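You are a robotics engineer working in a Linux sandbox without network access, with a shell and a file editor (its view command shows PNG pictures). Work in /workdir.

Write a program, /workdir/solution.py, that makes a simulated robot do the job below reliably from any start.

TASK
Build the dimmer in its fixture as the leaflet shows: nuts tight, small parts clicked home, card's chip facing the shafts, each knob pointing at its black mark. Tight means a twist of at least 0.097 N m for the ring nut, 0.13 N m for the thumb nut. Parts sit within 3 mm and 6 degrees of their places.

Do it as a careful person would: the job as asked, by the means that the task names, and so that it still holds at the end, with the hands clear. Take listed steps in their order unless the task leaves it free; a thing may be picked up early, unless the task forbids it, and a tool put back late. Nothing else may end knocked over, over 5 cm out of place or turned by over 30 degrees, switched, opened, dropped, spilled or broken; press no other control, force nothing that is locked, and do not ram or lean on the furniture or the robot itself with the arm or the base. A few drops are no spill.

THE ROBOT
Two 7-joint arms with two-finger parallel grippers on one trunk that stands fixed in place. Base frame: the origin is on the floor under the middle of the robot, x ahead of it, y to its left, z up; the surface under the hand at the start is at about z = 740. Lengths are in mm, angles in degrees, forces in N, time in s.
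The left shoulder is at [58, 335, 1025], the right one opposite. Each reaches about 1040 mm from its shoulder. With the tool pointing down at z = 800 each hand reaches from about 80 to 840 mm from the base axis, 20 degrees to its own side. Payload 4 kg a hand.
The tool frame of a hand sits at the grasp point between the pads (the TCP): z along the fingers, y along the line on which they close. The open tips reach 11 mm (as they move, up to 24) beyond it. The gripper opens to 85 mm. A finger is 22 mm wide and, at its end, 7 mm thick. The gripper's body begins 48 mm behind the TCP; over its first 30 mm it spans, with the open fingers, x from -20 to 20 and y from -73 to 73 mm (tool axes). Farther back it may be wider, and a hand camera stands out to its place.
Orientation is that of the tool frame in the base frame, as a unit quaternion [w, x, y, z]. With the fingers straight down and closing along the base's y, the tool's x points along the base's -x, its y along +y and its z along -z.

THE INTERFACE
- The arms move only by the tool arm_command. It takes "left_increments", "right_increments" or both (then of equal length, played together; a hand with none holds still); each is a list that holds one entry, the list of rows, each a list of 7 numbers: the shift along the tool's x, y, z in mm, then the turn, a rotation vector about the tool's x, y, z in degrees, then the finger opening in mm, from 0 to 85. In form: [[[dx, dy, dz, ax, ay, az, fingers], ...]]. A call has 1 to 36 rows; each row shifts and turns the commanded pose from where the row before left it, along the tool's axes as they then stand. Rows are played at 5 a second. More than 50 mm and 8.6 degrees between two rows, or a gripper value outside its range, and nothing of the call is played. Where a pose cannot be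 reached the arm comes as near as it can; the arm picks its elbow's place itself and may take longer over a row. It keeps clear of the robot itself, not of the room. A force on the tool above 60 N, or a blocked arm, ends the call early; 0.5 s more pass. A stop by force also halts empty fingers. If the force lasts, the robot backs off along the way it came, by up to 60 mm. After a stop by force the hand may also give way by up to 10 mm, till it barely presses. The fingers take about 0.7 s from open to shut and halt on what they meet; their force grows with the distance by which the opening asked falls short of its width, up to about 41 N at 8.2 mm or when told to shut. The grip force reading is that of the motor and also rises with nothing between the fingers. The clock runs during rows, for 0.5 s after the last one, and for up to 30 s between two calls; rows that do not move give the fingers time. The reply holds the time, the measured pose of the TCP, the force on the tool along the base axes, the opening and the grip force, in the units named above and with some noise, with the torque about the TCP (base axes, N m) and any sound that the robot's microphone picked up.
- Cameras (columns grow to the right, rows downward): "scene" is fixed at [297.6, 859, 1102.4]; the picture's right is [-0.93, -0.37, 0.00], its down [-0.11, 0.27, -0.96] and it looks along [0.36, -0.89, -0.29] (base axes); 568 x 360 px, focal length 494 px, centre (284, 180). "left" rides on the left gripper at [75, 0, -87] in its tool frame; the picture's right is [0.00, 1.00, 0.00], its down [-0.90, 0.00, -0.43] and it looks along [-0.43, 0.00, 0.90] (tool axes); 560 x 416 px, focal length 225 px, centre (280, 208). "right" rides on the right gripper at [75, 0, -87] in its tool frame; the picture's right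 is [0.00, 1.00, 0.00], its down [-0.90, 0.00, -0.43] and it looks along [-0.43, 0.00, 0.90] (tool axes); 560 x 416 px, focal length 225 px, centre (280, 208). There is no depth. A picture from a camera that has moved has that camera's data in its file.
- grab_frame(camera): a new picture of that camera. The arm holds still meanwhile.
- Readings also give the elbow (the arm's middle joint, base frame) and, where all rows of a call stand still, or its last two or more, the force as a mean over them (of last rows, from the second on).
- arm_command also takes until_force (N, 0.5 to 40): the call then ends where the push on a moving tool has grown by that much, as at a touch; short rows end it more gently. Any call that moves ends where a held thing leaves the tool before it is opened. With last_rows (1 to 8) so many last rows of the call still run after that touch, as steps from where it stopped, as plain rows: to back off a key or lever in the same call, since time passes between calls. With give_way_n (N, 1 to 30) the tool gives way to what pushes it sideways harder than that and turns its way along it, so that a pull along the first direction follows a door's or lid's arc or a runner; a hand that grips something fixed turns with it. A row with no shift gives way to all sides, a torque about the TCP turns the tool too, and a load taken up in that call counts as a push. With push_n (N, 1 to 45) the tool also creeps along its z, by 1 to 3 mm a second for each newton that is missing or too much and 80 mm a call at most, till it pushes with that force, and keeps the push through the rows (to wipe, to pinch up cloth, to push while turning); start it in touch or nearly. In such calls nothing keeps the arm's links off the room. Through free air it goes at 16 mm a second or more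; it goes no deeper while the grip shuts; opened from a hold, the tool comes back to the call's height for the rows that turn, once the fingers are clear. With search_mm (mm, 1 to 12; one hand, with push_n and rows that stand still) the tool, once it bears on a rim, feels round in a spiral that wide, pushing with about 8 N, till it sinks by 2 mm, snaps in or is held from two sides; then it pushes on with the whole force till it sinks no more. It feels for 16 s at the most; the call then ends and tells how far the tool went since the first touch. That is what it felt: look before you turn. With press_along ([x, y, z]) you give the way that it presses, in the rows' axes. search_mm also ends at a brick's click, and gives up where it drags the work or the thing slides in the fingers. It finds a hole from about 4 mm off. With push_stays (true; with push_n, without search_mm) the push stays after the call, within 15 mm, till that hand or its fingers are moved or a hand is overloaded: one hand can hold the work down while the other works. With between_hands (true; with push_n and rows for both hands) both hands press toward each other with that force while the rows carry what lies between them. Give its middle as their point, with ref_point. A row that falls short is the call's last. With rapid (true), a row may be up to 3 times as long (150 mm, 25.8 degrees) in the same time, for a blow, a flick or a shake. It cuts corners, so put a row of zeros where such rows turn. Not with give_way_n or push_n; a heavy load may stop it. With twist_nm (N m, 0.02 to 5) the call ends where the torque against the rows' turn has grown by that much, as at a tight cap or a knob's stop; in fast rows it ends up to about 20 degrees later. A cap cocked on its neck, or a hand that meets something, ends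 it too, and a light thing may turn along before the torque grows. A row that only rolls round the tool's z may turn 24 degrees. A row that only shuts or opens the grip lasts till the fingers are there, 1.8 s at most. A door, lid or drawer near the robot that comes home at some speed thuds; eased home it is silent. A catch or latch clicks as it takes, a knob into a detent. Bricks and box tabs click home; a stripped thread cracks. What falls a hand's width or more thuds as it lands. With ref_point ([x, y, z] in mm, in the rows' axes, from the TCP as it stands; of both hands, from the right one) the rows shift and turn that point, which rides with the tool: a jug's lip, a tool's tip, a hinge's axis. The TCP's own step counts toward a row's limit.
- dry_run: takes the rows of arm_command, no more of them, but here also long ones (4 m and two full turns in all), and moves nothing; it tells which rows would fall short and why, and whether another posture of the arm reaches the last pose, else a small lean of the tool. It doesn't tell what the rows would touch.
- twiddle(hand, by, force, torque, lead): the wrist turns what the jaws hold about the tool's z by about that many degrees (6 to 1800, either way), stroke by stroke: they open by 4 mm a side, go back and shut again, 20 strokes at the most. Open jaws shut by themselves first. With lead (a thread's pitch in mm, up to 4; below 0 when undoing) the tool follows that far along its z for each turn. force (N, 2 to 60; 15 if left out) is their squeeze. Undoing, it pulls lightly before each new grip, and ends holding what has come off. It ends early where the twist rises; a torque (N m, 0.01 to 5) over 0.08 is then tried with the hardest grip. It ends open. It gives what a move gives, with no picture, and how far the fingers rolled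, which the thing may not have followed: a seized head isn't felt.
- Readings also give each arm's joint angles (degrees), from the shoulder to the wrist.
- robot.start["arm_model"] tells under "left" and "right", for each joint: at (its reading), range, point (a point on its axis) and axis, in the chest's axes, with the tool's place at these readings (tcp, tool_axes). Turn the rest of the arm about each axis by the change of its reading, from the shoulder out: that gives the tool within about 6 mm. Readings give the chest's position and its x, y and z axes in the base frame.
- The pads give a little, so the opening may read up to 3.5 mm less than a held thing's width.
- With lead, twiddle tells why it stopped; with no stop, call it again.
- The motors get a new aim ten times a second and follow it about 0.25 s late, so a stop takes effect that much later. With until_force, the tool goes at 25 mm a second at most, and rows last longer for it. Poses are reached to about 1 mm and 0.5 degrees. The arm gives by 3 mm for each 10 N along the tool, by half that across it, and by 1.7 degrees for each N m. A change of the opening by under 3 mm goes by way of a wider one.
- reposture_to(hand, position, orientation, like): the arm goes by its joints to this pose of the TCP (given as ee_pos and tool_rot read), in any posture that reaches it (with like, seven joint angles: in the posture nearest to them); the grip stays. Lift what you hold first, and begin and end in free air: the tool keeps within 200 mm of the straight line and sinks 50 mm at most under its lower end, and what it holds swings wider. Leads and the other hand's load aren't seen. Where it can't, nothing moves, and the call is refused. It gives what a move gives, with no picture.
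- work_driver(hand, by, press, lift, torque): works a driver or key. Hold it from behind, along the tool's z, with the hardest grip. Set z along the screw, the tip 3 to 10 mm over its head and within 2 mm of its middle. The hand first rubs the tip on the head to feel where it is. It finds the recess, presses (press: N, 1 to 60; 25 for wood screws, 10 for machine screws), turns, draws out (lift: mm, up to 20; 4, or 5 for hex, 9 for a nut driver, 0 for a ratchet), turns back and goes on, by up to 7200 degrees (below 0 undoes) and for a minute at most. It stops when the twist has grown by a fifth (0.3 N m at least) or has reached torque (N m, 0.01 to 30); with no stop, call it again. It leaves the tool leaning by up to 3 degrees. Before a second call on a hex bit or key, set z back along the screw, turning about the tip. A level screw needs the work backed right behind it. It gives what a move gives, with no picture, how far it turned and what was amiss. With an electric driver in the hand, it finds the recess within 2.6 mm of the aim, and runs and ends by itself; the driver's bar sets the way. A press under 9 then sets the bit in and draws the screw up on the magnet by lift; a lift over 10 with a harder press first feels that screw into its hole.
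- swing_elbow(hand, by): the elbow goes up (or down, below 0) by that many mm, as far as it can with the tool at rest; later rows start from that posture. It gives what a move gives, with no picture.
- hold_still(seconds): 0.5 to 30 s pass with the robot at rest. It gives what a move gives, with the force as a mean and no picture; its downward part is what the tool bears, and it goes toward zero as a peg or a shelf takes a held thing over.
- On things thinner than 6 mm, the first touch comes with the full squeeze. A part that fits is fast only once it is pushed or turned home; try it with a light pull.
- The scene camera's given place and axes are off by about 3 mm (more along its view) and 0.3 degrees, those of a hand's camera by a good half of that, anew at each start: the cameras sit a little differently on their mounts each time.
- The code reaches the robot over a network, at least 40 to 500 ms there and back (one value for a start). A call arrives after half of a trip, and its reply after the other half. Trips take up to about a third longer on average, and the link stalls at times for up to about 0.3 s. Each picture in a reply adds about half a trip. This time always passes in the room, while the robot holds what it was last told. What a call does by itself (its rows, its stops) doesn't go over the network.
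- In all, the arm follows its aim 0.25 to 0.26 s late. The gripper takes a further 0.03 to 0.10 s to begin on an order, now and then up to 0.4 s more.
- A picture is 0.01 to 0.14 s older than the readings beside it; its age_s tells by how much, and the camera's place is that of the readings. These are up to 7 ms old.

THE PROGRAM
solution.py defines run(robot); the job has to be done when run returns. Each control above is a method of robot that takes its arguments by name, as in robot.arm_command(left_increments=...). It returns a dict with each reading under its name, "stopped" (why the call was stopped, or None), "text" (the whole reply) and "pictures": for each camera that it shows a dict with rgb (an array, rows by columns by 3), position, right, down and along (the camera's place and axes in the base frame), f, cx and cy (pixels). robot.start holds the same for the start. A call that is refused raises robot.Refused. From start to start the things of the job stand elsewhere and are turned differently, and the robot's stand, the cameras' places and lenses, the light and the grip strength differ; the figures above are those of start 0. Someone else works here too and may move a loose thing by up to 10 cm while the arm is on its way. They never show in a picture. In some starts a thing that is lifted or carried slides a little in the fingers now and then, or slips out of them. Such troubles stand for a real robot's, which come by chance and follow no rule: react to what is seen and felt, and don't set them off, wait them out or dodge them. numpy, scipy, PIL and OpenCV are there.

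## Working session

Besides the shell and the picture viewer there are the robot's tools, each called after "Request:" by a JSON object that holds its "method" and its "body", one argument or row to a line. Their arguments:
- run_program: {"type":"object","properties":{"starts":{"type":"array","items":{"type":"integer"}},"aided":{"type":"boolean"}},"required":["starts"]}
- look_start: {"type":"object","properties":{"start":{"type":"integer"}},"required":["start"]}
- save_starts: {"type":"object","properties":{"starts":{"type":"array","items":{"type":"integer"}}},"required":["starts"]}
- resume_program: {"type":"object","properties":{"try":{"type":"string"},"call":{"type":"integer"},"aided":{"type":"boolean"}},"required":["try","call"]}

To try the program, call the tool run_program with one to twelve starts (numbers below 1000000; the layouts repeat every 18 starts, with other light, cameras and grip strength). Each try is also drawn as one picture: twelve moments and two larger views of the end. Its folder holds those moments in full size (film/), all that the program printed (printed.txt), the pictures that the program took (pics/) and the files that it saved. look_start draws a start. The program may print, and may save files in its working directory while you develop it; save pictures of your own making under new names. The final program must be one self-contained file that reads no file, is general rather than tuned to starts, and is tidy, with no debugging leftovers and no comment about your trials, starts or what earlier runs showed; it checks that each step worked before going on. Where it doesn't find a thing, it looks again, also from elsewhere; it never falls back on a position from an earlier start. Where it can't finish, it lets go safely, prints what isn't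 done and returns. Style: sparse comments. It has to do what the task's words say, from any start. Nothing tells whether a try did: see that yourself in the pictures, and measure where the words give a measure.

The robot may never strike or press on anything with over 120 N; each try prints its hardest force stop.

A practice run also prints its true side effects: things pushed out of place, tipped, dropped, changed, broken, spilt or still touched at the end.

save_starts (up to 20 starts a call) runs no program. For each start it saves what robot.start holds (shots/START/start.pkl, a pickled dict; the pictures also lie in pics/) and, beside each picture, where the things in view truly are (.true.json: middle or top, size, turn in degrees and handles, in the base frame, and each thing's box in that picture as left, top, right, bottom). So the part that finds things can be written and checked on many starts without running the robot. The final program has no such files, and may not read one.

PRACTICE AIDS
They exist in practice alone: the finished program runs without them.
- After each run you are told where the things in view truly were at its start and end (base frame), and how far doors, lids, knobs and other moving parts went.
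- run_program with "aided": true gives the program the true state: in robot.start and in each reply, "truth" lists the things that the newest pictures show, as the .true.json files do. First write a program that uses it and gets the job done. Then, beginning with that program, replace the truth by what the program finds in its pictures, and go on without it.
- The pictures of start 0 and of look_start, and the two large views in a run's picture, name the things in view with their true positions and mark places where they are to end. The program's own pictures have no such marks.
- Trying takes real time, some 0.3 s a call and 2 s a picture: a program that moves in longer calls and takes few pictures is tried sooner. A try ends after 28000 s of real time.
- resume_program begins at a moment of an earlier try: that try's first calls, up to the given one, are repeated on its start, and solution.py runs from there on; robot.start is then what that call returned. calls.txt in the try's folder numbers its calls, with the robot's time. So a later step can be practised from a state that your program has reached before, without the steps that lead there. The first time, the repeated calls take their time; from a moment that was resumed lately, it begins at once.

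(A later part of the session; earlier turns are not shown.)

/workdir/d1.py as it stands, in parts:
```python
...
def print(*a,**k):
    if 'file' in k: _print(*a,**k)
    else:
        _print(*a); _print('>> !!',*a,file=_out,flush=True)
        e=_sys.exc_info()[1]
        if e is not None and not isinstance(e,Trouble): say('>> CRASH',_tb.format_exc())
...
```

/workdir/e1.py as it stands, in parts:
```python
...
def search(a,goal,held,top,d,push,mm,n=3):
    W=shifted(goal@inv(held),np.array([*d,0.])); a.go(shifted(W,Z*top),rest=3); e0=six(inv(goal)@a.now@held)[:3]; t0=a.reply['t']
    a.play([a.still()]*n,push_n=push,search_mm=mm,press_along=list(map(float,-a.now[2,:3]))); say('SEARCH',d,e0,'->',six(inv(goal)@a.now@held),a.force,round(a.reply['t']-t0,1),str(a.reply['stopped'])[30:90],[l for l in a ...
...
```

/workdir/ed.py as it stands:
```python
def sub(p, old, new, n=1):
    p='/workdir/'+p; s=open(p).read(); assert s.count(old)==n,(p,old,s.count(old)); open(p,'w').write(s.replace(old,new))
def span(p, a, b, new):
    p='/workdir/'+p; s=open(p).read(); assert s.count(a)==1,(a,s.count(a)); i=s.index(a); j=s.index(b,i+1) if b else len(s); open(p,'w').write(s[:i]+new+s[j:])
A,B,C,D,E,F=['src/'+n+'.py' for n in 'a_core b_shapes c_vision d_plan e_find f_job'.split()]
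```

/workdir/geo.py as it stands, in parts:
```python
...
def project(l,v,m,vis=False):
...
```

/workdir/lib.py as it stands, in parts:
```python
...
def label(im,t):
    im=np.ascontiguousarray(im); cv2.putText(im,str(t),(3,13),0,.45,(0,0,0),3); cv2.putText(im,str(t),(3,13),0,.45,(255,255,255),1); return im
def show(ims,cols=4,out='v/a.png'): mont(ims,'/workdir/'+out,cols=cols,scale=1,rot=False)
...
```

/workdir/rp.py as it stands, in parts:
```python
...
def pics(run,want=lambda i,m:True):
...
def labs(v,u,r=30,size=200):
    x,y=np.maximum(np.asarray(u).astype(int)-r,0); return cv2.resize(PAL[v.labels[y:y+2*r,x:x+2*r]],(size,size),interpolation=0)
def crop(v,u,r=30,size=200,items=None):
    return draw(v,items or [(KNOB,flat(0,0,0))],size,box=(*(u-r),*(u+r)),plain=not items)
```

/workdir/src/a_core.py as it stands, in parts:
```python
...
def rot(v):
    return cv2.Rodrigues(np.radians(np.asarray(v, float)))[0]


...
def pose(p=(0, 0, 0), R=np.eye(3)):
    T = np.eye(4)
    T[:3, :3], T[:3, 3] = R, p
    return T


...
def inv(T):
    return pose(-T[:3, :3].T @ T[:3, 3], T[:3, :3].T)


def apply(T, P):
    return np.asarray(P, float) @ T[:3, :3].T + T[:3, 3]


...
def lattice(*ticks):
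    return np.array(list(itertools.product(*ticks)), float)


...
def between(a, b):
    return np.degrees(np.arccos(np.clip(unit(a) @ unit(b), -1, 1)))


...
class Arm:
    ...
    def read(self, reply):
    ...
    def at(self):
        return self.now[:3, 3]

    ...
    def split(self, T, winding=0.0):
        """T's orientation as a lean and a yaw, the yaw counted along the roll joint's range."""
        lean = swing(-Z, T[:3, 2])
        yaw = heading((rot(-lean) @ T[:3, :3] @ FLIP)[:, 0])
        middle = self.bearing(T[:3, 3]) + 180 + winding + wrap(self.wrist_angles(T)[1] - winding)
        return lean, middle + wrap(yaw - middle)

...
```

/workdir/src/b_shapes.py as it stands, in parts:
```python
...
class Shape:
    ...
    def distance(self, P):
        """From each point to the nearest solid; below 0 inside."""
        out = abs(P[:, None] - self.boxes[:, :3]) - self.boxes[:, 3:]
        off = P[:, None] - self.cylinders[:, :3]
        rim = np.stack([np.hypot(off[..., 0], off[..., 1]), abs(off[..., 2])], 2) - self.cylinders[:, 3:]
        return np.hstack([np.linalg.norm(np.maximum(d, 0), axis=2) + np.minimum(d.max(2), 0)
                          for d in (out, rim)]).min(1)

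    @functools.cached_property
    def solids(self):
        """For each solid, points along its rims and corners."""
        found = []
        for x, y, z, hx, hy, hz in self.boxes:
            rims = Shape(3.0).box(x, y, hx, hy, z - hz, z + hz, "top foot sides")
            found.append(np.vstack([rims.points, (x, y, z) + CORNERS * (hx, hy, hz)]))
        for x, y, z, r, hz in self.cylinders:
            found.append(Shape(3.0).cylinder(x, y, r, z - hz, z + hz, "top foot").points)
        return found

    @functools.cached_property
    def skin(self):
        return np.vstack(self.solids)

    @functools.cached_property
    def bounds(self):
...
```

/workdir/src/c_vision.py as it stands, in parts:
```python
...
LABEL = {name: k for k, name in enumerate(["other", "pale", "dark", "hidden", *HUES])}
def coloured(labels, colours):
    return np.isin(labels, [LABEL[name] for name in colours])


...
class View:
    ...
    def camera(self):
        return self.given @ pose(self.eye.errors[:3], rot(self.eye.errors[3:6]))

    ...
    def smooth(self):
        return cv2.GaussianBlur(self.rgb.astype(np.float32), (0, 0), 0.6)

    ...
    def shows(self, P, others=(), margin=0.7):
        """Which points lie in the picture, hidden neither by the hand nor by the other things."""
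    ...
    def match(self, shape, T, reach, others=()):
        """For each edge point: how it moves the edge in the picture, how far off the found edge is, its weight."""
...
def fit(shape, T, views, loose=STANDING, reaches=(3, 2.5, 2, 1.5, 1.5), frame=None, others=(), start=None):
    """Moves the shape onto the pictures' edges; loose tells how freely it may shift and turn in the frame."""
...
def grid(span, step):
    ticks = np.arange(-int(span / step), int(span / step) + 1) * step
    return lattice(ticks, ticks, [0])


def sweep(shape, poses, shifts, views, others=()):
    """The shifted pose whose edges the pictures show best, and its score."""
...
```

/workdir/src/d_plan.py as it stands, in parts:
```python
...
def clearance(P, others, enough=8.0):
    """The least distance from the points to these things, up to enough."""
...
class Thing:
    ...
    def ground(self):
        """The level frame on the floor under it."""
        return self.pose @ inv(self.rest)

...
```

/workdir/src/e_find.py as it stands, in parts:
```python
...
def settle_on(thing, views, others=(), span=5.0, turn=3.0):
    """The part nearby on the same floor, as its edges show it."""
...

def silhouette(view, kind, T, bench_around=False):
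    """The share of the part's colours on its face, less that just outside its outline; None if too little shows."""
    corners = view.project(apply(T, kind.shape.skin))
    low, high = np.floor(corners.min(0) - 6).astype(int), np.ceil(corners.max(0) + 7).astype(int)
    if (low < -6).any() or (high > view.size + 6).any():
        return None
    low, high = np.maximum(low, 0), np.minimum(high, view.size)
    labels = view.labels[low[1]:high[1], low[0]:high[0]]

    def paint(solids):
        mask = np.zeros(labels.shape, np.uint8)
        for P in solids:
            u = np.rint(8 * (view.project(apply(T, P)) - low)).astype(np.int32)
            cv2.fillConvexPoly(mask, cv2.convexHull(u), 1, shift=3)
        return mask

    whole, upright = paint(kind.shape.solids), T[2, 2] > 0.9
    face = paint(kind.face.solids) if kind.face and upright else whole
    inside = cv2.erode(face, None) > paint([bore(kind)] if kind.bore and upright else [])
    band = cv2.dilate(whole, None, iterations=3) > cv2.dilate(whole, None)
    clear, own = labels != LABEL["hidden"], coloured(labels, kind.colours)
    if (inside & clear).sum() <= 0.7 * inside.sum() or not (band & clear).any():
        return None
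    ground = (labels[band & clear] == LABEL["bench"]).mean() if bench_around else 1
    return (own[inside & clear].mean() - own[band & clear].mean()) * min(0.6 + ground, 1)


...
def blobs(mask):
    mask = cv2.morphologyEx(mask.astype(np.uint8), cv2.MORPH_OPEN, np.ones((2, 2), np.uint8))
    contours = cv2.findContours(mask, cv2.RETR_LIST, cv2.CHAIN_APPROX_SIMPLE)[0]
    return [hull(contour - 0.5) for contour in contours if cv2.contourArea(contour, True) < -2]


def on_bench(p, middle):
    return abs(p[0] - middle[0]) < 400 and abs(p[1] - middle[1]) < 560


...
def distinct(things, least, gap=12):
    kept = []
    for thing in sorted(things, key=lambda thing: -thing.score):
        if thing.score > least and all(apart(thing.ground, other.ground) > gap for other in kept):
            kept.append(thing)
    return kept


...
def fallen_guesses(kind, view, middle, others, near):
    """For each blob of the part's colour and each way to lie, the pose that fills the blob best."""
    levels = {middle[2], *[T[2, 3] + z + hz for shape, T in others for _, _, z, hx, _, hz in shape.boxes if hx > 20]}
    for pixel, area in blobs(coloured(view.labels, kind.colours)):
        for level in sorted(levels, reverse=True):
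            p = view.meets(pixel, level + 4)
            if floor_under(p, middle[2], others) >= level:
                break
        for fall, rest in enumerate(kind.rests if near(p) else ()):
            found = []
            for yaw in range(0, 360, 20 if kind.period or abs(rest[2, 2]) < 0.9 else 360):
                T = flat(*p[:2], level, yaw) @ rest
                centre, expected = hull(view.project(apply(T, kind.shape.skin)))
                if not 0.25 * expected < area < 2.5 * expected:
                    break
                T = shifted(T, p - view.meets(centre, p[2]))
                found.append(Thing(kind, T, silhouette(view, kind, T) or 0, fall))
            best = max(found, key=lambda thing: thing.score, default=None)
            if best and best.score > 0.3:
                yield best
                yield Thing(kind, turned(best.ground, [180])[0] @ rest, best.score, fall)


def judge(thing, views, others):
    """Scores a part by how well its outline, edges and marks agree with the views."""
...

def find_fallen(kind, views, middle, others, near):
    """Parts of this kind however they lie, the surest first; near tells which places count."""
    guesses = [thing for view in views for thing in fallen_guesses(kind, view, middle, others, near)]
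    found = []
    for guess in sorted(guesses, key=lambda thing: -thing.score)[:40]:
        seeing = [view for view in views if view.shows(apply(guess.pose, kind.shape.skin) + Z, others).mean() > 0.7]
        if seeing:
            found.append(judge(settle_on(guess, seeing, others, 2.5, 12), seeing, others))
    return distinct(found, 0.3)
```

View /workdir/v/a.png

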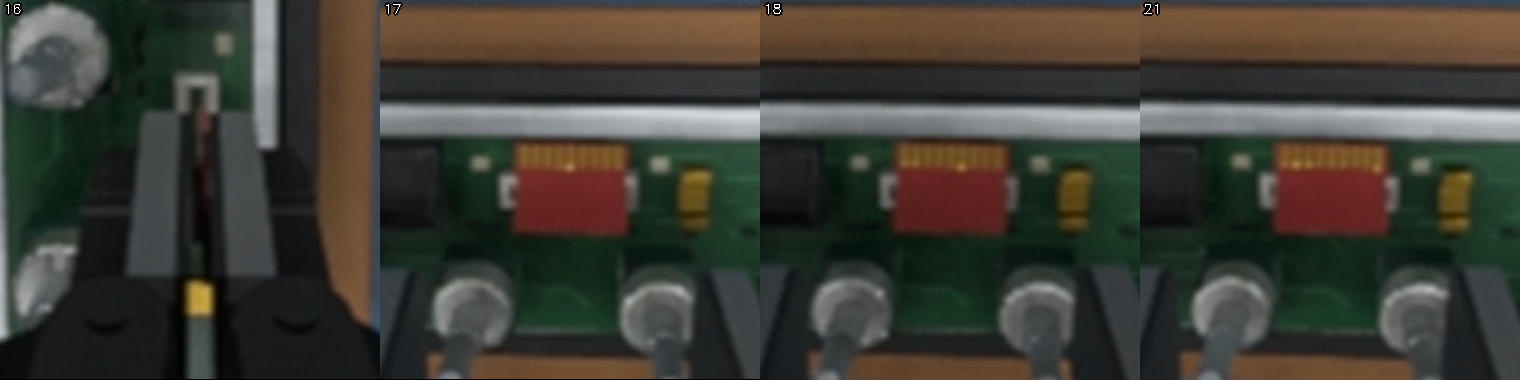

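```bash
cd /workdir && cat > t71.py <<'E'
import glob,re,collections
C=collections.defaultdict(list)
for f in sorted(glob.glob('runs/0[12]*_start*/out.txt')):
    if int(f[5:8])<18: continue
    L=[l for l in open(f) if l.startswith('>>')]
    for i,l in enumerate(L):
        m=re.match(r'>> insert (.*) (True|False) \[(.*)\]',l)
        if m and not any(w in m[1] for w in ('nut','board','cover')):
            k=m[1].split()[-1]; nxt=[x[3:].strip()[:60] for x in L[i+1:i+3] if 'press_home' in x or '!!' in x]
            C[k,m[2]].append((f[5:-8],[round(float(x),1) for x in m[3].split()],nxt))
for k,v in sorted(C.items()):
    import numpy as np
    a=np.array([x[1] for x in v]); print(k,len(v),'mean',a.mean(0).round(1),'sd',a.std(0).round(1),'min',a.min(0),'max',a.max(0))
    if k[1]=='False':
        for x in v:
            if k[0]!='fuse' or 'True' not in str(x[2]): print('    ',x)
E
python t71.py; grep -h "did not go into" runs/0[12]*/out.txt | sort | uniq -c
```

```text
('card', 'False') 3 mean [ 2.9  0.2 -4.4] sd [0.6 0.2 3.9] min [ 2.1 -0.1 -9.9] max [ 3.4  0.4 -1.3]
     ('019_start9', [2.1, -0.1, -2.0], ['press_home card True'])
     ('023_start2', [3.4, 0.4, -9.9], ['press_home card False'])
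     ('024_start3', [3.3, 0.3, -1.3], ['press_home card False'])
('card', 'True') 40 mean [-0.1  0.1 -0.2] sd [0.6 0.4 0.8] min [-2.2 -1.1 -2.4] max [1.1 0.8 4. ]
('fuse', 'False') 33 mean [-0.7 -0.1  2.8] sd [0.6 0.5 0.8] min [-2.  -1.7  0.6] max [1.  0.5 4. ]
     ('019_start2', [1.0, 0.1, 0.6], ['press_home fuse False'])
     ('020_start9', [-0.7, 0.3, 1.1], ['press_home fuse False'])
('knob', 'False') 2 mean [-0.2  0.2  0.4] sd [0.6 0.1 0.6] min [-0.8  0.1 -0.2] max [0.3 0.3 1. ]
     ('018_start7', [0.3, 0.1, -0.2], ['press_home green knob True'])
     ('021_start3', [-0.8, 0.3, 1.0], ['press_home yellow knob False'])
('knob', 'True') 112 mean [-0.2 -0.2 -0.6] sd [0.7 0.7 0.6] min [-2.6 -2.  -3.4] max [1.4 1.8 0.3]
('lens', 'False') 7 mean [-0.2 -0.3 -0.7] sd [0.6 0.8 1. ] min [-0.9 -1.8 -2.8] max [0.8 0.5 0.3]
     ('018_start1', [0.2, 0.1, -0.6], ['press_home blue lens True'])
     ('018_start3', [-0.7, 0.0, -1.0], ['press_home yellow lens True'])
     ('018_start3', [0.1, -1.3, 0.3], ['press_home blue lens True'])
     ('020_start0', [-0.9, -1.8, -2.8], ['press_home red lens True'])
     ('020_start6', [0.8, -0.0, -0.0], ['press_home red lens True'])
     ('021_start11', [-0.4, 0.5, 0.1], ['press_home blue lens True'])
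     ('021_start4', [-0.6, 0.2, -0.9], ['press_home blue lens True'])
('lens', 'True') 102 mean [-0.1 -0.1 -0.4] sd [0.6 0.6 0.8] min [-2. -3. -5.] max [1.  1.  1.8]
('relay', 'False') 1 mean [ 0.9 -1.2  1.4] sd [0. 0. 0.] min [ 0.9 -1.2  1.4] max [ 0.9 -1.2  1.4]
     ('019_start9', [0.9, -1.2, 1.4], ['press_home relay False'])
('relay', 'True') 39 mean [ 0.2 -0.1 -0.6] sd [0.5 0.6 0.5] min [-1.1 -1.4 -1.6] max [1.5 1.9 1.1]
      4 >> !! blue lens: the blue lens did not go into its place
      7 >> !! cover the cover did not go into its place
      3 >> !! left thumb nut the left thumb nut did not go into its place
     11 >> !! red knob the red knob did not go into its place
      1 >> !! red knob: the red knob did not go into its place
      5 >> !! right thumb nut the right thumb nut did not go into its place
      4 >> !! ring nut of the green channel the ring nut of the green channel did not go into its place
      8 >> !! ring nut of the red channel the ring nut of the red channel did not go into its place
      4 >> !! ring nut of the yellow channel the ring nut of the yellow channel did not go into its place
     12 >> !! yellow knob the yellow knob did not go into its place
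      1 >> !! yellow knob: the yellow knob did not go into its place
      1 >> !! yellow lens the yellow lens did not go into its place
```

```bash
cd /workdir && python t66.py 023 2>&1 | cut -c1-210 | grep -E "relay|card|fuse|hover" | head -90
```

```text
== relay ok: over3 ramp6 ramp7
   FAIL hover 11   [([704, 80, 778], 0)] ['was found']
   FAIL hover 12   [([604, 80, 778], 0)] ['was found']
   FAIL hover 4   [([704, 30, 778], 1)] ['was found']
   FAIL hover 5   [([700, 30, 774], 21)] ['was found']
== card ok: hover8 hover9 over1 over6
   FAIL hover 2   [([655, -61, 763], 0)] ['did not click home']
   FAIL hover 3   [([745, -11, 766], 104)] ['is out of reach', 'was found']
== fuse ok: 
   FAIL hover 0   [([652, -49, 773], 10)] ['was found', 'fingers closed to 30.3 mm ', 'fingers closed to 30.8 mm ']
   FAIL hover 1   [([652, -50, 773], 16)] ['is out of reach', 'was found', 'fingers closed to 30.7 mm ']
   FAIL hover 6   [([701, -101, 773], 13)] ['is out of reach', 'was found', 'fingers closed to 30.7 mm ']
   FAIL hover 7   [([653, -2, 773], 12)] ['was found', 'fingers closed to 29.9 mm ', 'fingers closed to 30.4 mm ']
== thumb ok: hover1 hover4* over12 over5* ramp0 ramp3 ramp6 ramp9
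   FAIL hover 11   [] ['did not go into its place', 'slipped in the fingers or ']
   FAIL hover 7   [([639, 141, 813], 1), ([640, 140, 794], 0)] ['slipped in the fingers or ', 'did not go into its place']
== lens ok: hover1 hover5 hover7 over0 over12 over3 over5* over6 over9 ramp1 ramp11 ramp3 ramp4 ramp7 ramp9
   FAIL hover 12 blue len  [([587, 1, 790], 90)] ['fingers did not get round ']
   FAIL hover 11 yellow k  [([681, 60, 805], 0)] ['fingers closed to 17.5 mm ', 'was found', 'fingers closed to 18.1 mm ']
   FAIL hover 4 blue kno  [([680, -70, 805], 0)] ['was found']
   FAIL hover 6 blue kno  [([680, -120, 805], 0)] ['was found']
== board ok: hover12 hover3 hover5 hover9 ramp1 ramp7
   FAIL hover 12   [([594, 382, 744], 0), ([580, 100, 825], 1), ([56 ['did not go into its place']
   FAIL hover 3   [([726, 282, 744], 0), ([710, 344, 744], 0), ([72 ['did not go into its place']
   FAIL hover 5   [([679, -31, 823], 0), ([680, -31, 794], 0), ([68 ['did not go into its place']
   FAIL hover 9   [([482, 321, 744], 0), ([579, 11, 824], 1), ([556 ['did not go into its place']
```

```bash
cd /workdir && cat > lost.py <<'E'
from rp import *
import re
def cases(run):
    """yields (name, lost place, views, truth)"""
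    L=open(f'/workdir/runs/{run}/out.txt').read().split('\n'); out=[]; cur=None
    for l in L:
        if l.startswith('>> LOST'):
            m=re.match(r'>> LOST (.*) \[(.*)\]',l); cur=[m[1],np.array(m[2].split(),float),[],None]; out.append(cur)
        elif l.startswith('>> ===='): cur=None
        elif cur and l.startswith('>> TRUTH'): cur[3]=(eval(l[9:]) or [None])[0]
        elif cur and ' pic' in l: cur[2].append(int(re.search(r'pic(\d+)',l)[1]))
    want={i for c in out for i in c[2]}
    V={v.i:v for v in pics(run,lambda i,m:i in want)}
    for c in out: yield c[0],c[1],[V[i] for i in c[2]],c[3]
RUNS=[f'024_start{k}' for k in (0,1,2,3,4,5,6,7,8,9,11,12)]
if __name__=='__main__':
    ims=[];ims2=[]
    for run in RUNS:
        for name,p,V,t in cases(run):
            print(run,name,p.round(),len(V),t['centre'],t['yaw'],t['tilt'],t['foot_top_z'],V[0].F[:2,3].round())
            c=np.array(t['centre'])
            (ims if name=='fuse' else ims2).extend(label(crop(v,v.project(c),36,190),f'{run[9:]} {v.i}') for v in (V[0],V[-3],V[-2],V[-1]))
    show(ims,8); show(ims2,8,'v/b.png')
E
python lost.py
```

```text
024_start0 relay [ 694. -110.  740.] 6 [744.0, -109.0, 779.0] 88.0 0 [770.0, 789.0] [640. -10.]
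024_start0 fuse [ 655. -114.  740.] 10 [656.0, -180.0, 746.0] 86.0 167 [739.0, 752.0] [640. -10.]
024_start1 card [ 661. -171.  740.] 6 [653.0, -141.0, 750.0] -76.0 94 [744.0, 755.0] [640.  -9.]
024_start1 fuse [ 656. -115.  740.] 10 [681.0, -175.0, 743.0] -126.0 27 [739.0, 747.0] [640.  -9.]
024_start2 fuse [ 657. -166.  740.] 10 [655.0, -204.0, 749.0] -90.0 9 [745.0, 753.0] [640. -61.]
024_start3 fuse [ 755. -116.  740.] 10 [775.0, -171.0, 743.0] -130.0 146 [739.0, 748.0] [741. -10.]
024_start4 card [ 713. -172.  739.] 6 [697.0, -178.0, 742.0] -1.0 90 [740.0, 744.0] [690. -11.]
024_start4 fuse [ 708. -116.  739.] 10 [716.0, -183.0, 746.0] 84.0 54 [739.0, 753.0] [690. -11.]
024_start5 fuse [702. -51. 740.] 10 [756.0, -76.0, 743.0] 148.0 45 [739.0, 748.0] [689. -10.]
024_start6 card [ 709. -199.  740.] 6 [698.0, -211.0, 744.0] -26.0 103 [739.0, 749.0] [689. -60.]
024_start6 fuse [ 702. -101.  740.] 10 [702.0, -102.0, 773.0] -90.0 14 [768.0, 777.0] [689. -60.]
024_start7 card [ 660. -120.  740.] 6 [644.0, -94.0, 748.0] -2.0 90 [746.0, 750.0] [640.  39.]
024_start7 fuse [656. -66. 740.] 10 [688.0, -130.0, 743.0] -155.0 157 [739.0, 747.0] [640.  39.]
024_start8 fuse [655. -64. 740.] 10 [650.0, -133.0, 746.0] 77.0 168 [740.0, 752.0] [640.  41.]
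024_start9 fuse [ 607. -114.  740.] 10 [605.0, -180.0, 746.0] 82.0 166 [739.0, 752.0] [591. -10.]
024_start11 fuse [704. -34. 740.] 10 [707.0, -120.0, 746.0] 90.0 166 [739.0, 753.0] [690.  40.]
024_start12 card [ 615. -184.  740.] 6 [616.0, -186.0, 752.0] -90.0 69 [747.0, 758.0] [591.  40.]
024_start12 fuse [604.  -2. 740.] 10 [595.0, -34.0, 765.0] -81.0 153 [760.0, 769.0] [591.  40.]
```

View /workdir/v/a.png

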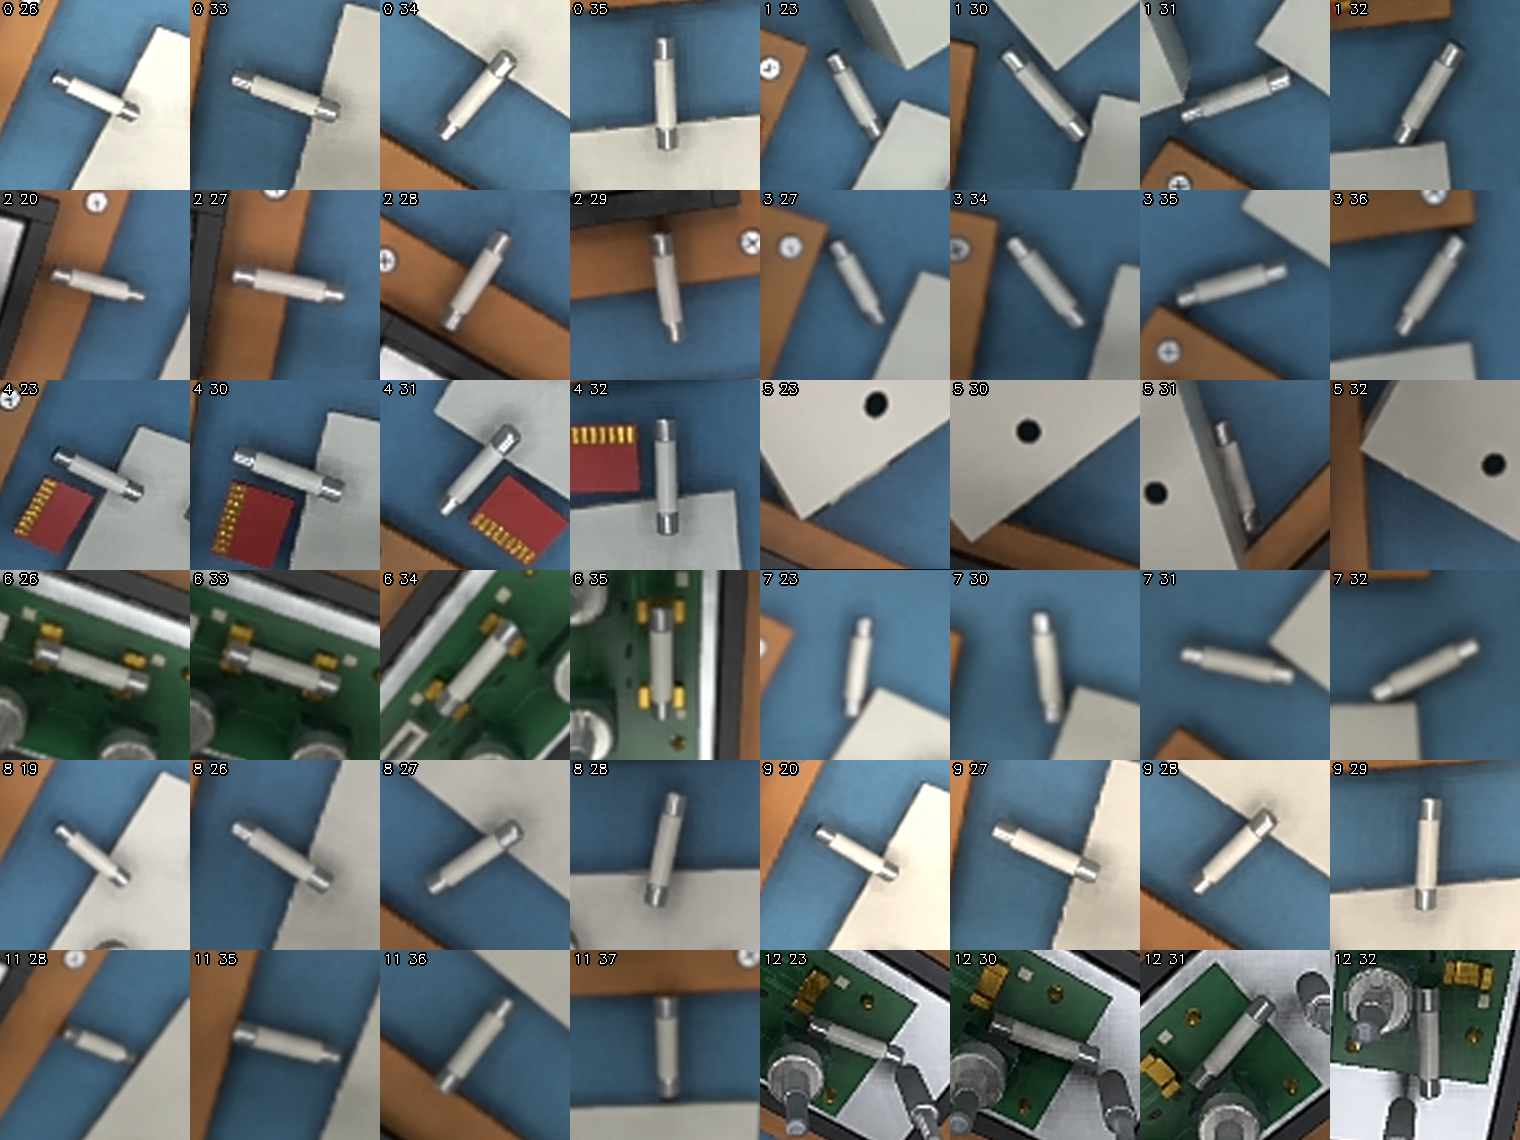

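View /workdir/v/b.png

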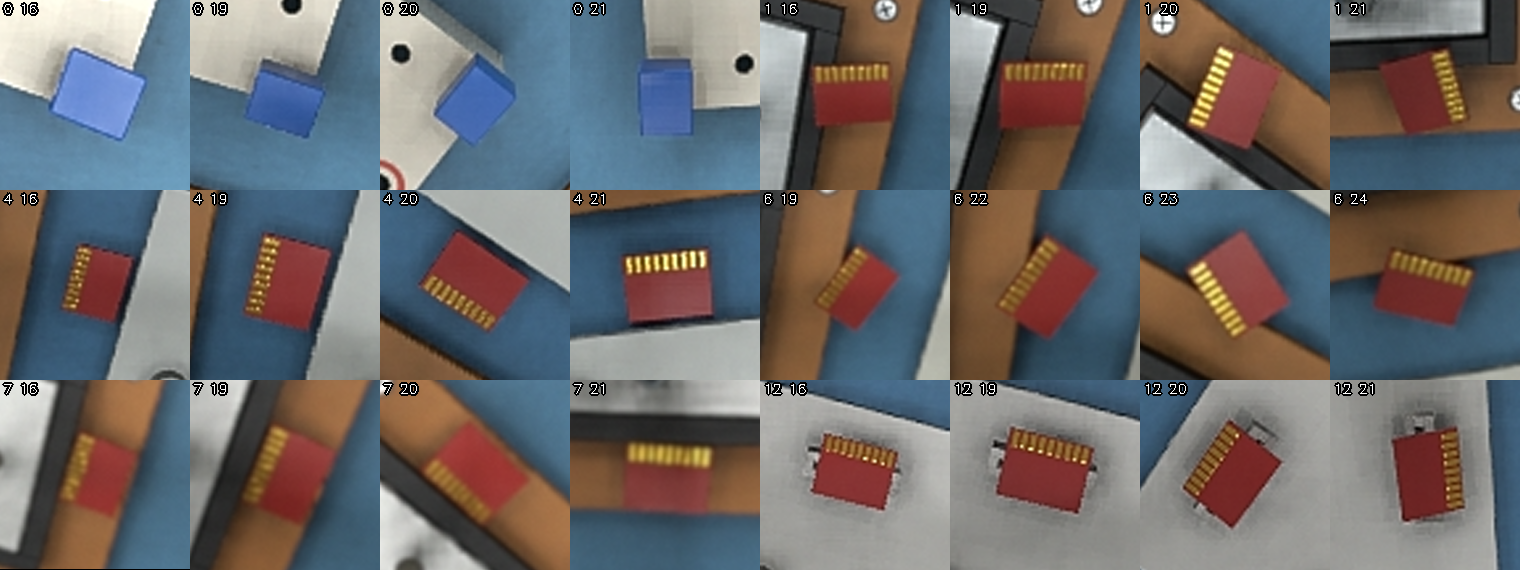

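```bash
cd /workdir && cp -r src src_v23 && cat > t72.py <<'E'
from lost import *
def ridge(v,k=17,th=0.12):
    w=v.smooth.min(2); o=cv2.morphologyEx(w,cv2.MORPH_OPEN,cv2.getStructuringElement(cv2.MORPH_ELLIPSE,(k,k)))
    a=w-o
    return (a>th*w+4)&(a>0.45*cv2.dilate(a,np.ones((5,5))))&coloured(v.labels,('pale','other','yellow'))
ims=[]
def add(v,c,t):
    u=v.project(c); im=crop(v,u,36,126); x,y=np.maximum(u.astype(int)-36,0)
    m=ridge(v)[y:y+72,x:x+72]
    ims.extend([label(im,t),labs(v,u,36,126),cv2.resize(np.dstack([m*255]*3).astype(np.uint8),(126,126),interpolation=0)])
for run in RUNS:
    for name,p,V,t in cases(run):
        if name=='fuse':
            for v in (V[0],V[-2]): add(v,np.array(t['centre']),f'{run[9:]} {v.i}')
            c=apply(v.F,[24.5,-315,15.3])
            for v in pics(run,lambda i,m:m['caller'][-1]=='look_closely'): pass
            add(v,c,'tray')
            add(V[4],c,'empty')
show(ims,12)
E
python t72.py
```

```text
(no output)
```

View /workdir/v/a.png

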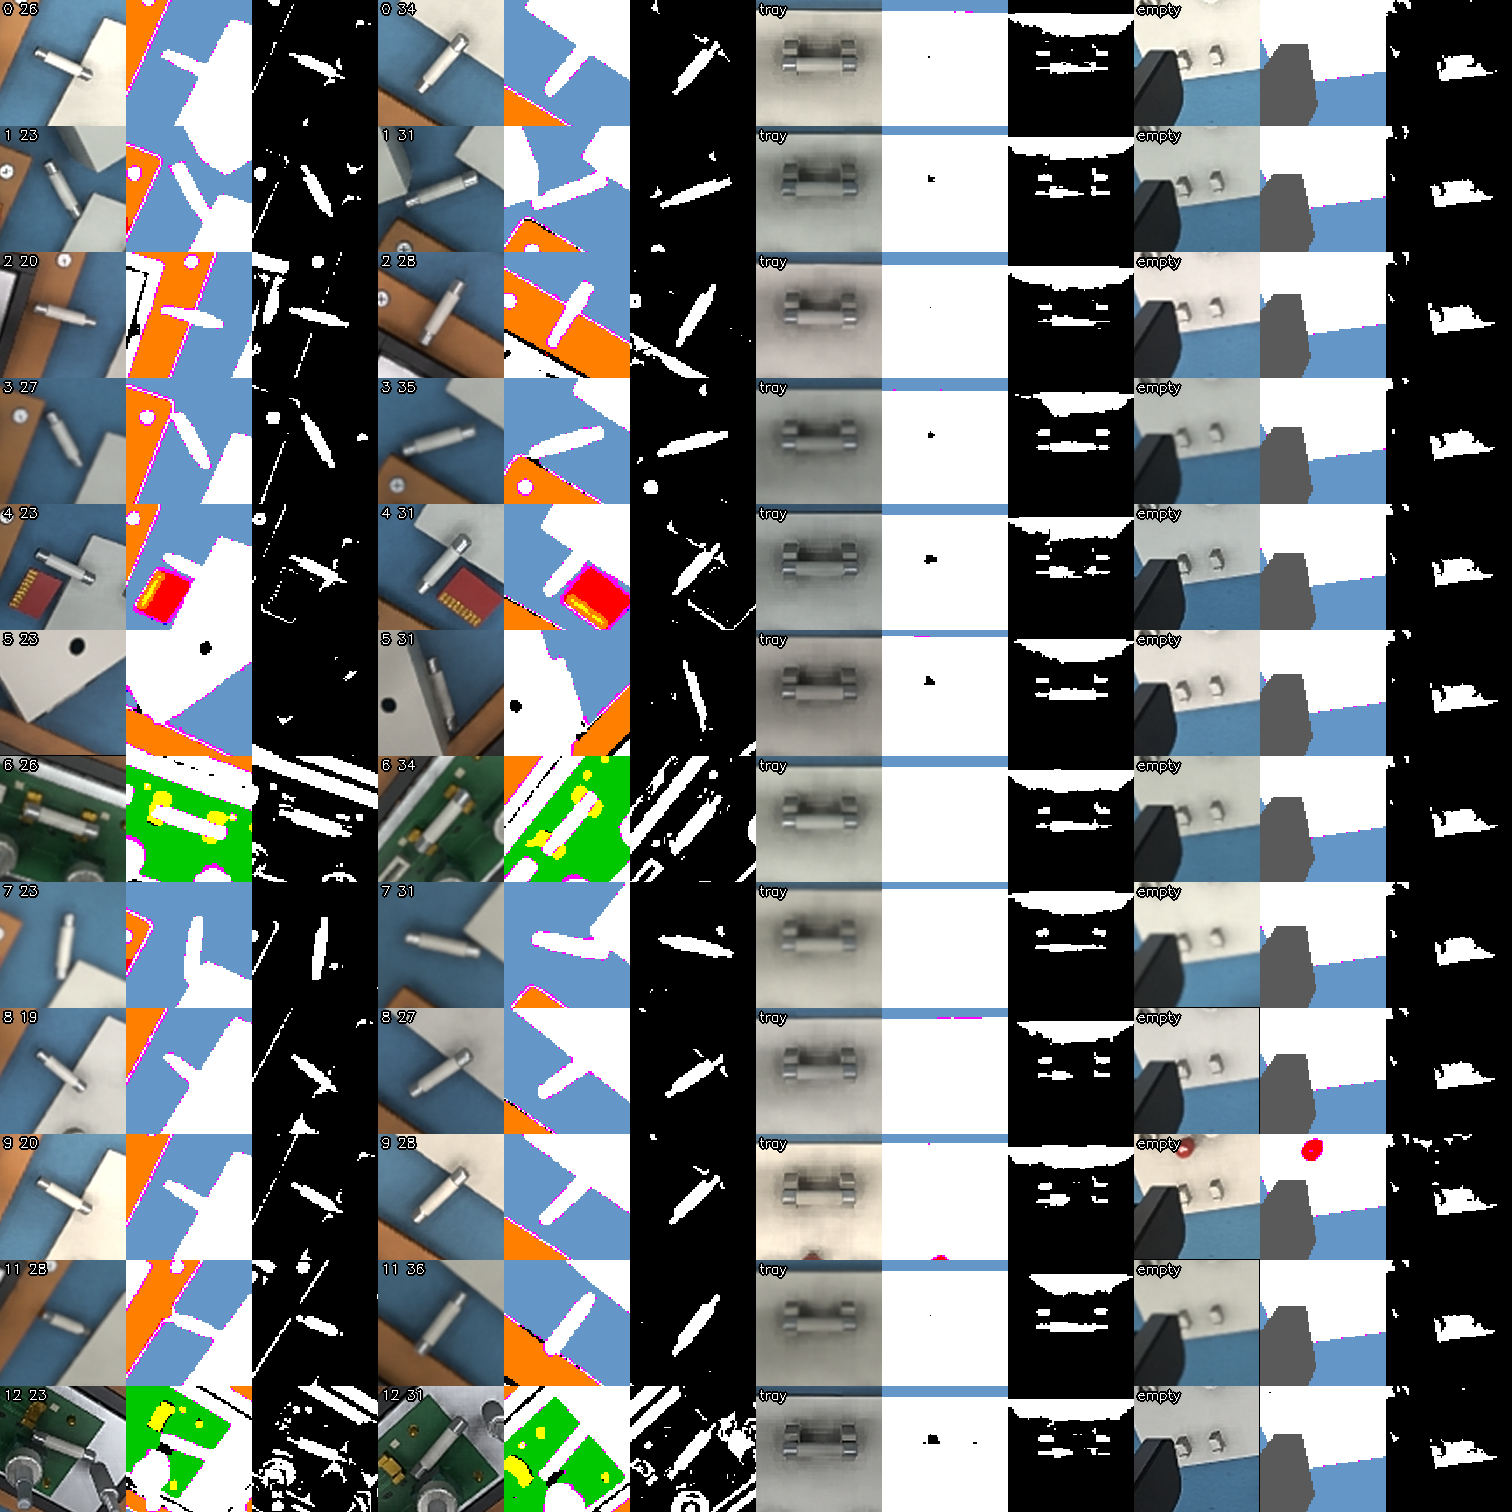

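```bash
cd /workdir && cat > e70.py <<'E'
from ed import *
sub(C,'''    @functools.cached_property
    def glints(self):''','''    @functools.cached_property
    def ridges(self):
        """Narrow things that are whiter than what lies beside them."""
        white = self.smooth.min(2)
        above = cv2.morphologyEx(white, cv2.MORPH_TOPHAT, cv2.getStructuringElement(cv2.MORPH_ELLIPSE, (17, 17)))
        return above > np.maximum(0.08 * white + 4, 0.45 * cv2.dilate(above, None, iterations=2))

    @functools.cached_property
    def glints(self):''')
sub(E,'''def silhouette(view, kind, T, bench_around=False):''','''def lookalike(view, kind, window=np.s_[:]):
    """The pixels that may belong to a part of this kind."""
    return coloured(view.labels[window], kind.colours) & (kind is not fuse_kind or view.ridges[window])


def silhouette(view, kind, T, bench_around=False):''')
sub(E,'''    labels = view.labels[low[1]:high[1], low[0]:high[0]]
''','''    window = np.s_[low[1]:high[1], low[0]:high[0]]
    labels = view.labels[window]
''')
sub(E,'''labels != LABEL["hidden"], coloured(labels, kind.colours)''','''labels != LABEL["hidden"], lookalike(view, kind, window)''')
sub(E,'''    for pixel, area in blobs(coloured(view.labels, kind.colours)):
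        for level''','''    for pixel, area in blobs(lookalike(view, kind)):
        for level''')
span(E,'def find_fallen(',None,'''def propped(thing, eye, views, others):
    """The part as it would lean on something or lie on top of it, on the line of sight from the eye."""
    kind, centre = thing.kind, apply(thing.pose, np.mean(thing.kind.shape.bounds, 0))
    frame, sideways = pose(centre, thing.ground[:3, :3]), 20 * (kind is not fuse_kind)
    poses = [frame @ pose(R=rot(turn)) @ inv(frame) @ thing.pose
             for turn in lattice(range(-20, 21, 10), range(-sideways, sideways + 1, 10), (-7, 0, 7))]
    ray = np.outer(range(-6, 36, 2), eye - centre) / (eye - centre)[2]
    T = sweep(kind.shape, poses, (ray[:, None] + grid(2, 1)).reshape(-1, 3), views)[0]
    T = fit(kind.shape, T, views, (20, 20, 20, 20, sideways, 20), frame=T @ inv(thing.pose) @ frame, others=others)
    return Thing(kind, T, fall=thing.fall)


def find_fallen(kind, views, middle, others, near):
    """Parts of this kind however they lie, the surest first; near tells which places count."""
    guesses = [(thing, view) for view in views for thing in fallen_guesses(kind, view, middle, others, near)]
    found = []
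    for guess, source in sorted(guesses, key=lambda guess: -guess[0].score)[:40]:
        seeing = [view for view in views if view.shows(apply(guess.pose, kind.shape.skin) + 4 * Z, others).mean() > 0.7]
        if seeing:
            found.append(judge(settle_on(guess, seeing, others, 2.5, 12), seeing, others))
        if len(seeing) > 1 and kind.period:
            guess = settle_on(guess, [source], (), 2.5, 12)
            found.append(judge(propped(guess, source.camera[:3, 3], seeing[:4], others), seeing, others))
            found[-1].score *= 0.92
    return distinct(found, 0.3)
''')
E
python e70.py && cat > t73.py <<'E'
from lost import *
import sys
ims=[]
def cen(t): return apply(t.pose,np.mean(t.kind.shape.bounds,0))
for run in RUNS:
    for name,p,V,t in cases(run):
        if len(sys.argv)>1 and name not in sys.argv[1:]: continue
        k=KN[name]; c=np.array(t['centre']); v=V[0]; large=[x for x in v.large if x.at[2]>700]
        taken=[x for x in v.built+v.loose if not x.kind.large and x.score>.75]
        for tag,W in (('far',V[:-3]),('near',V[-3:])):
            t0=time.time(); f=find_fallen(k,W,v.F[:3,3],large,lambda q:on_bench(q,v.F[:3,3]) and (tag=='far' or np.linalg.norm(q-c)<150) and clearance(q[None],taken)>3)
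            hit=[x for x in f if np.linalg.norm(cen(x)-c)<15]; miss=[x for x in f if x not in hit]
            s=f'{run[9:]:3}{name:6}{tag:5}{time.time()-t0:3.0f}s '
            for x in hit[:1]:
                zz=apply(x.pose,k.shape.skin)[:,2]
                s+=f'{x.score:.2f} d={(cen(x)-c).round(1)} fall{x.fall} lean {between(x.ground[:3,2],Z):.0f} z {zz.min():.0f}..{zz.max():.0f} true {t["foot_top_z"]}'
                ims.append(label(crop(W[1],W[1].project(c),30,190,[tuple(x)]),f'{run[9:]} {x.score:.2f}'))
            print(s,'| false',[(round(x.score,2),*(cen(x)-v.F[:3,3]).astype(int).tolist()) for x in miss[:3]])
show(ims,8)
E
python t73.py 2>&1 | sed 's/np.float64//g'
```

```text
0  relay far   11s 0.91 d=[ 0.4  0.5 -0.1] fall0 lean 0 z 770..788 true [770.0, 789.0] | false []
0  relay near  11s 0.95 d=[-0.2  0.2 -0.1] fall0 lean 0 z 770..788 true [770.0, 789.0] | false []
0  fuse  far    5s 0.70 d=[0.1 0.  0.4] fall0 lean 9 z 742..751 true [739.0, 752.0] | false [((0.63), 286, -130, 2), ((0.53), 41, -225, 3), ((0.52), -34, -357, 2)]
0  fuse  near   4s 0.73 d=[-1.  -0.5 -3.8] fall0 lean 0 z 740..744 true [739.0, 752.0] | false [((0.91), 25, -76, 16), ((0.52), 41, -225, 6), ((0.48), 42, -315, 6)]
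1  card  far   12s 1.14 d=[-5.  -0.3 -3. ] fall2 lean 0 z 745..749 true [744.0, 755.0] | false [((0.68), -112, -8, 3)]
1  card  near   8s 1.08 d=[-0.3  1.3 -3. ] fall2 lean 0 z 745..749 true [744.0, 755.0] | false []
1  fuse  far    5s 0.79 d=[ 0.  -0.4 -1.6] fall0 lean 0 z 739..744 true [739.0, 747.0] | false [((0.49), 41, -222, 6), ((0.45), 41, -304, 2), ((0.39), -207, -205, -2)]
1  fuse  near   4s 0.76 d=[ 0.4 -0.   0.1] fall0 lean 1 z 741..746 true [739.0, 747.0] | false [((0.79), 34, -88, 14), ((0.78), -15, -119, 11), ((0.55), 42, -309, 6)]
2  fuse  far    5s 0.78 d=[ 0.3 -1.5 -1.6] fall0 lean 0 z 745..750 true [745.0, 753.0] | false [((0.56), 42, -223, 3), ((0.53), -329, -154, 2), ((0.5), 42, -304, 3)]
2  fuse  near   4s 0.78 d=[ 0.1 -1.1 -2.8] fall0 lean 0 z 744..748 true [745.0, 753.0] | false [((0.85), 25, -74, 16), ((0.64), 3, -120, 12), ((0.5), 42, -222, 6)]
3  fuse  far    4s 0.79 d=[ 1.2 -0.6 -1.2] fall0 lean 0 z 740..744 true [739.0, 748.0] | false [((0.7), -27, -39, 16), ((0.67), 253, -1, 2), ((0.62), 252, -49, 2)]
3  fuse  near   3s 0.80 d=[ 0.8 -0.4 -1.2] fall0 lean 0 z 740..744 true [739.0, 748.0] | false [((0.75), 34, -94, 14), ((0.51), 42, -222, 6), ((0.43), 42, -303, 6)]
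4  card  far   14s 0.92 d=[ 0.5 -3.3 -1.2] fall2 lean 0 z 739..743 true [740.0, 744.0] | false [((0.4), -70, -177, 3)]
4  card  near  12s 1.16 d=[ 0.6 -0.2 -1.2] fall2 lean 0 z 739..743 true [740.0, 744.0] | false [((0.39), -73, -179, 1)]
4  fuse  far    5s 0.63 d=[ 0.4 -1.1 -0.8] fall0 lean 12 z 740..751 true [739.0, 753.0] | false [((0.79), 207, -145, 7), ((0.7), 208, -61, 6), ((0.58), 34, -75, 10)]
4  fuse  near   3s 0.70 d=[-0.7 -0.8 -4.8] fall0 lean 0 z 739..743 true [739.0, 753.0] | false [((0.7), 34, -96, 14), ((0.65), 1, -120, 14), ((0.52), 40, -309, -1)]
5  fuse  far    4s 0.63 d=[-0.4  1.2 -0.8] fall0 lean 0 z 740..744 true [739.0, 748.0] | false [((0.73), -270, -155, 2), ((0.56), 41, -222, 5), ((0.42), 41, -301, 4)]
5  fuse  near   3s 0.35 d=[-0.4  0.9 -0.8] fall0 lean 0 z 740..744 true [739.0, 748.0] | false [((0.68), 35, 80, 14), ((0.56), 38, 2, 38), ((0.47), -32, 5, 14)]
6  card  far   14s 1.05 d=[-1.  -0.5 -2.7] fall2 lean 0 z 740..743 true [739.0, 749.0] | false [((0.54), -117, -20, 6), ((0.45), -119, -13, 1)]
6  card  near   7s 1.07 d=[-0.9 -0.4 -2.7] fall2 lean 0 z 740..743 true [739.0, 749.0] | false []
6  fuse  far    6s 0.78 d=[-1.1  0.2 -0.7] fall0 lean 3 z 769..775 true [768.0, 777.0] | false [((0.65), 265, -69, 2), ((0.57), 42, -223, 3), ((0.56), -28, -357, 2)]
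6  fuse  near   3s 0.80 d=[-1.1  1.6  0.4] fall0 lean 3 z 770..776 true [768.0, 777.0] | false [((0.82), 34, -82, 14), ((0.78), 34, -30, 14), ((0.48), -10, -111, 16)]
7  card  far   10s 1.22 d=[ 0.  -2.2 -0.2] fall2 lean 0 z 746..750 true [746.0, 750.0] | false [((0.61), -112, -291, 5), ((0.38), -119, -293, 1)]
7  card  near   6s 1.15 d=[ 0.  -1.8 -0.2] fall2 lean 0 z 746..750 true [746.0, 750.0] | false []
7  fuse  far    5s 0.80 d=[ 0.2 -0.7  1.1] fall0 lean 14 z 738..750 true [739.0, 747.0] | false [((0.57), 41, -224, 3), ((0.48), -24, 71, 14), ((0.45), -41, -251, 3)]
7  fuse  near   3s 0.73 d=[-1.4 -1.5  1.1] fall0 lean 4 z 741..747 true [739.0, 747.0] | false [((0.58), 41, -311, 6), ((0.55), 34, -109, 14), ((0.54), 42, -223, 6)]
8  fuse  far    5s 0.70 d=[0.4 2.2 0.9] fall0 lean 8 z 743..751 true [740.0, 752.0] | false [((0.8), -315, -173, 2), ((0.66), 258, -26, 2), ((0.63), 253, -119, 9)]
8  fuse  near   4s 0.75 d=[ 0.   2.  -0.7] fall0 lean 9 z 741..750 true [740.0, 752.0] | false [((0.72), 34, -98, 14), ((0.49), 41, -225, 3), ((0.48), -13, -120, 14)]
9  fuse  far    5s 0.73 d=[ 0.9  0.2 -0.6] fall0 lean 12 z 740..751 true [739.0, 752.0] | false [((0.65), 272, -67, 2), ((0.59), 269, -42, 5), ((0.55), 41, -224, 3)]
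9  fuse  near   4s 0.75 d=[ 0.3  0.9 -4.1] fall0 lean 0 z 740..744 true [739.0, 752.0] | false [((0.83), 25, -80, 16), ((0.69), 34, -100, 12), ((0.55), 12, -119, 14)]
11 fuse  far    5s 0.82 d=[ 0.4 -0.7  0.1] fall0 lean 19 z 739..753 true [739.0, 753.0] | false [((0.57), 42, -225, 2), ((0.52), 28, 53, 29), ((0.43), 28, 11, 28)]
11 fuse  near   4s 0.82 d=[ 0.3 -0.9 -0.2] fall0 lean 14 z 740..752 true [739.0, 753.0] | false [((0.76), 34, -74, 14), ((0.73), 26, -83, 16), ((0.64), 34, -111, 14)]
12 card  far    6s 1.07 d=[ 1.   0.6 -0.1] fall2 lean 17 z 749..756 true [747.0, 758.0] | false []
12 card  near   8s 1.08 d=[ 1.1  0.4 -0.3] fall2 lean 16 z 749..756 true [747.0, 758.0] | false [((0.57), -67, -325, 8)]
12 fuse  far    5s 0.56 d=[-0.3  5.1 -1.5] fall0 lean 0 z 761..766 true [760.0, 769.0] | false [((0.63), 42, -223, 6), ((0.57), -24, -63, 16), ((0.36), -204, -155, 0)]
12 fuse  near   4s 0.70 d=[ 0.9 -0.3 -1.5] fall0 lean 0 z 761..766 true [760.0, 769.0] | false [((0.49), -33, -103, 14), ((0.45), -42, -203, 1), ((0.37), -17, -119, 14)]
```

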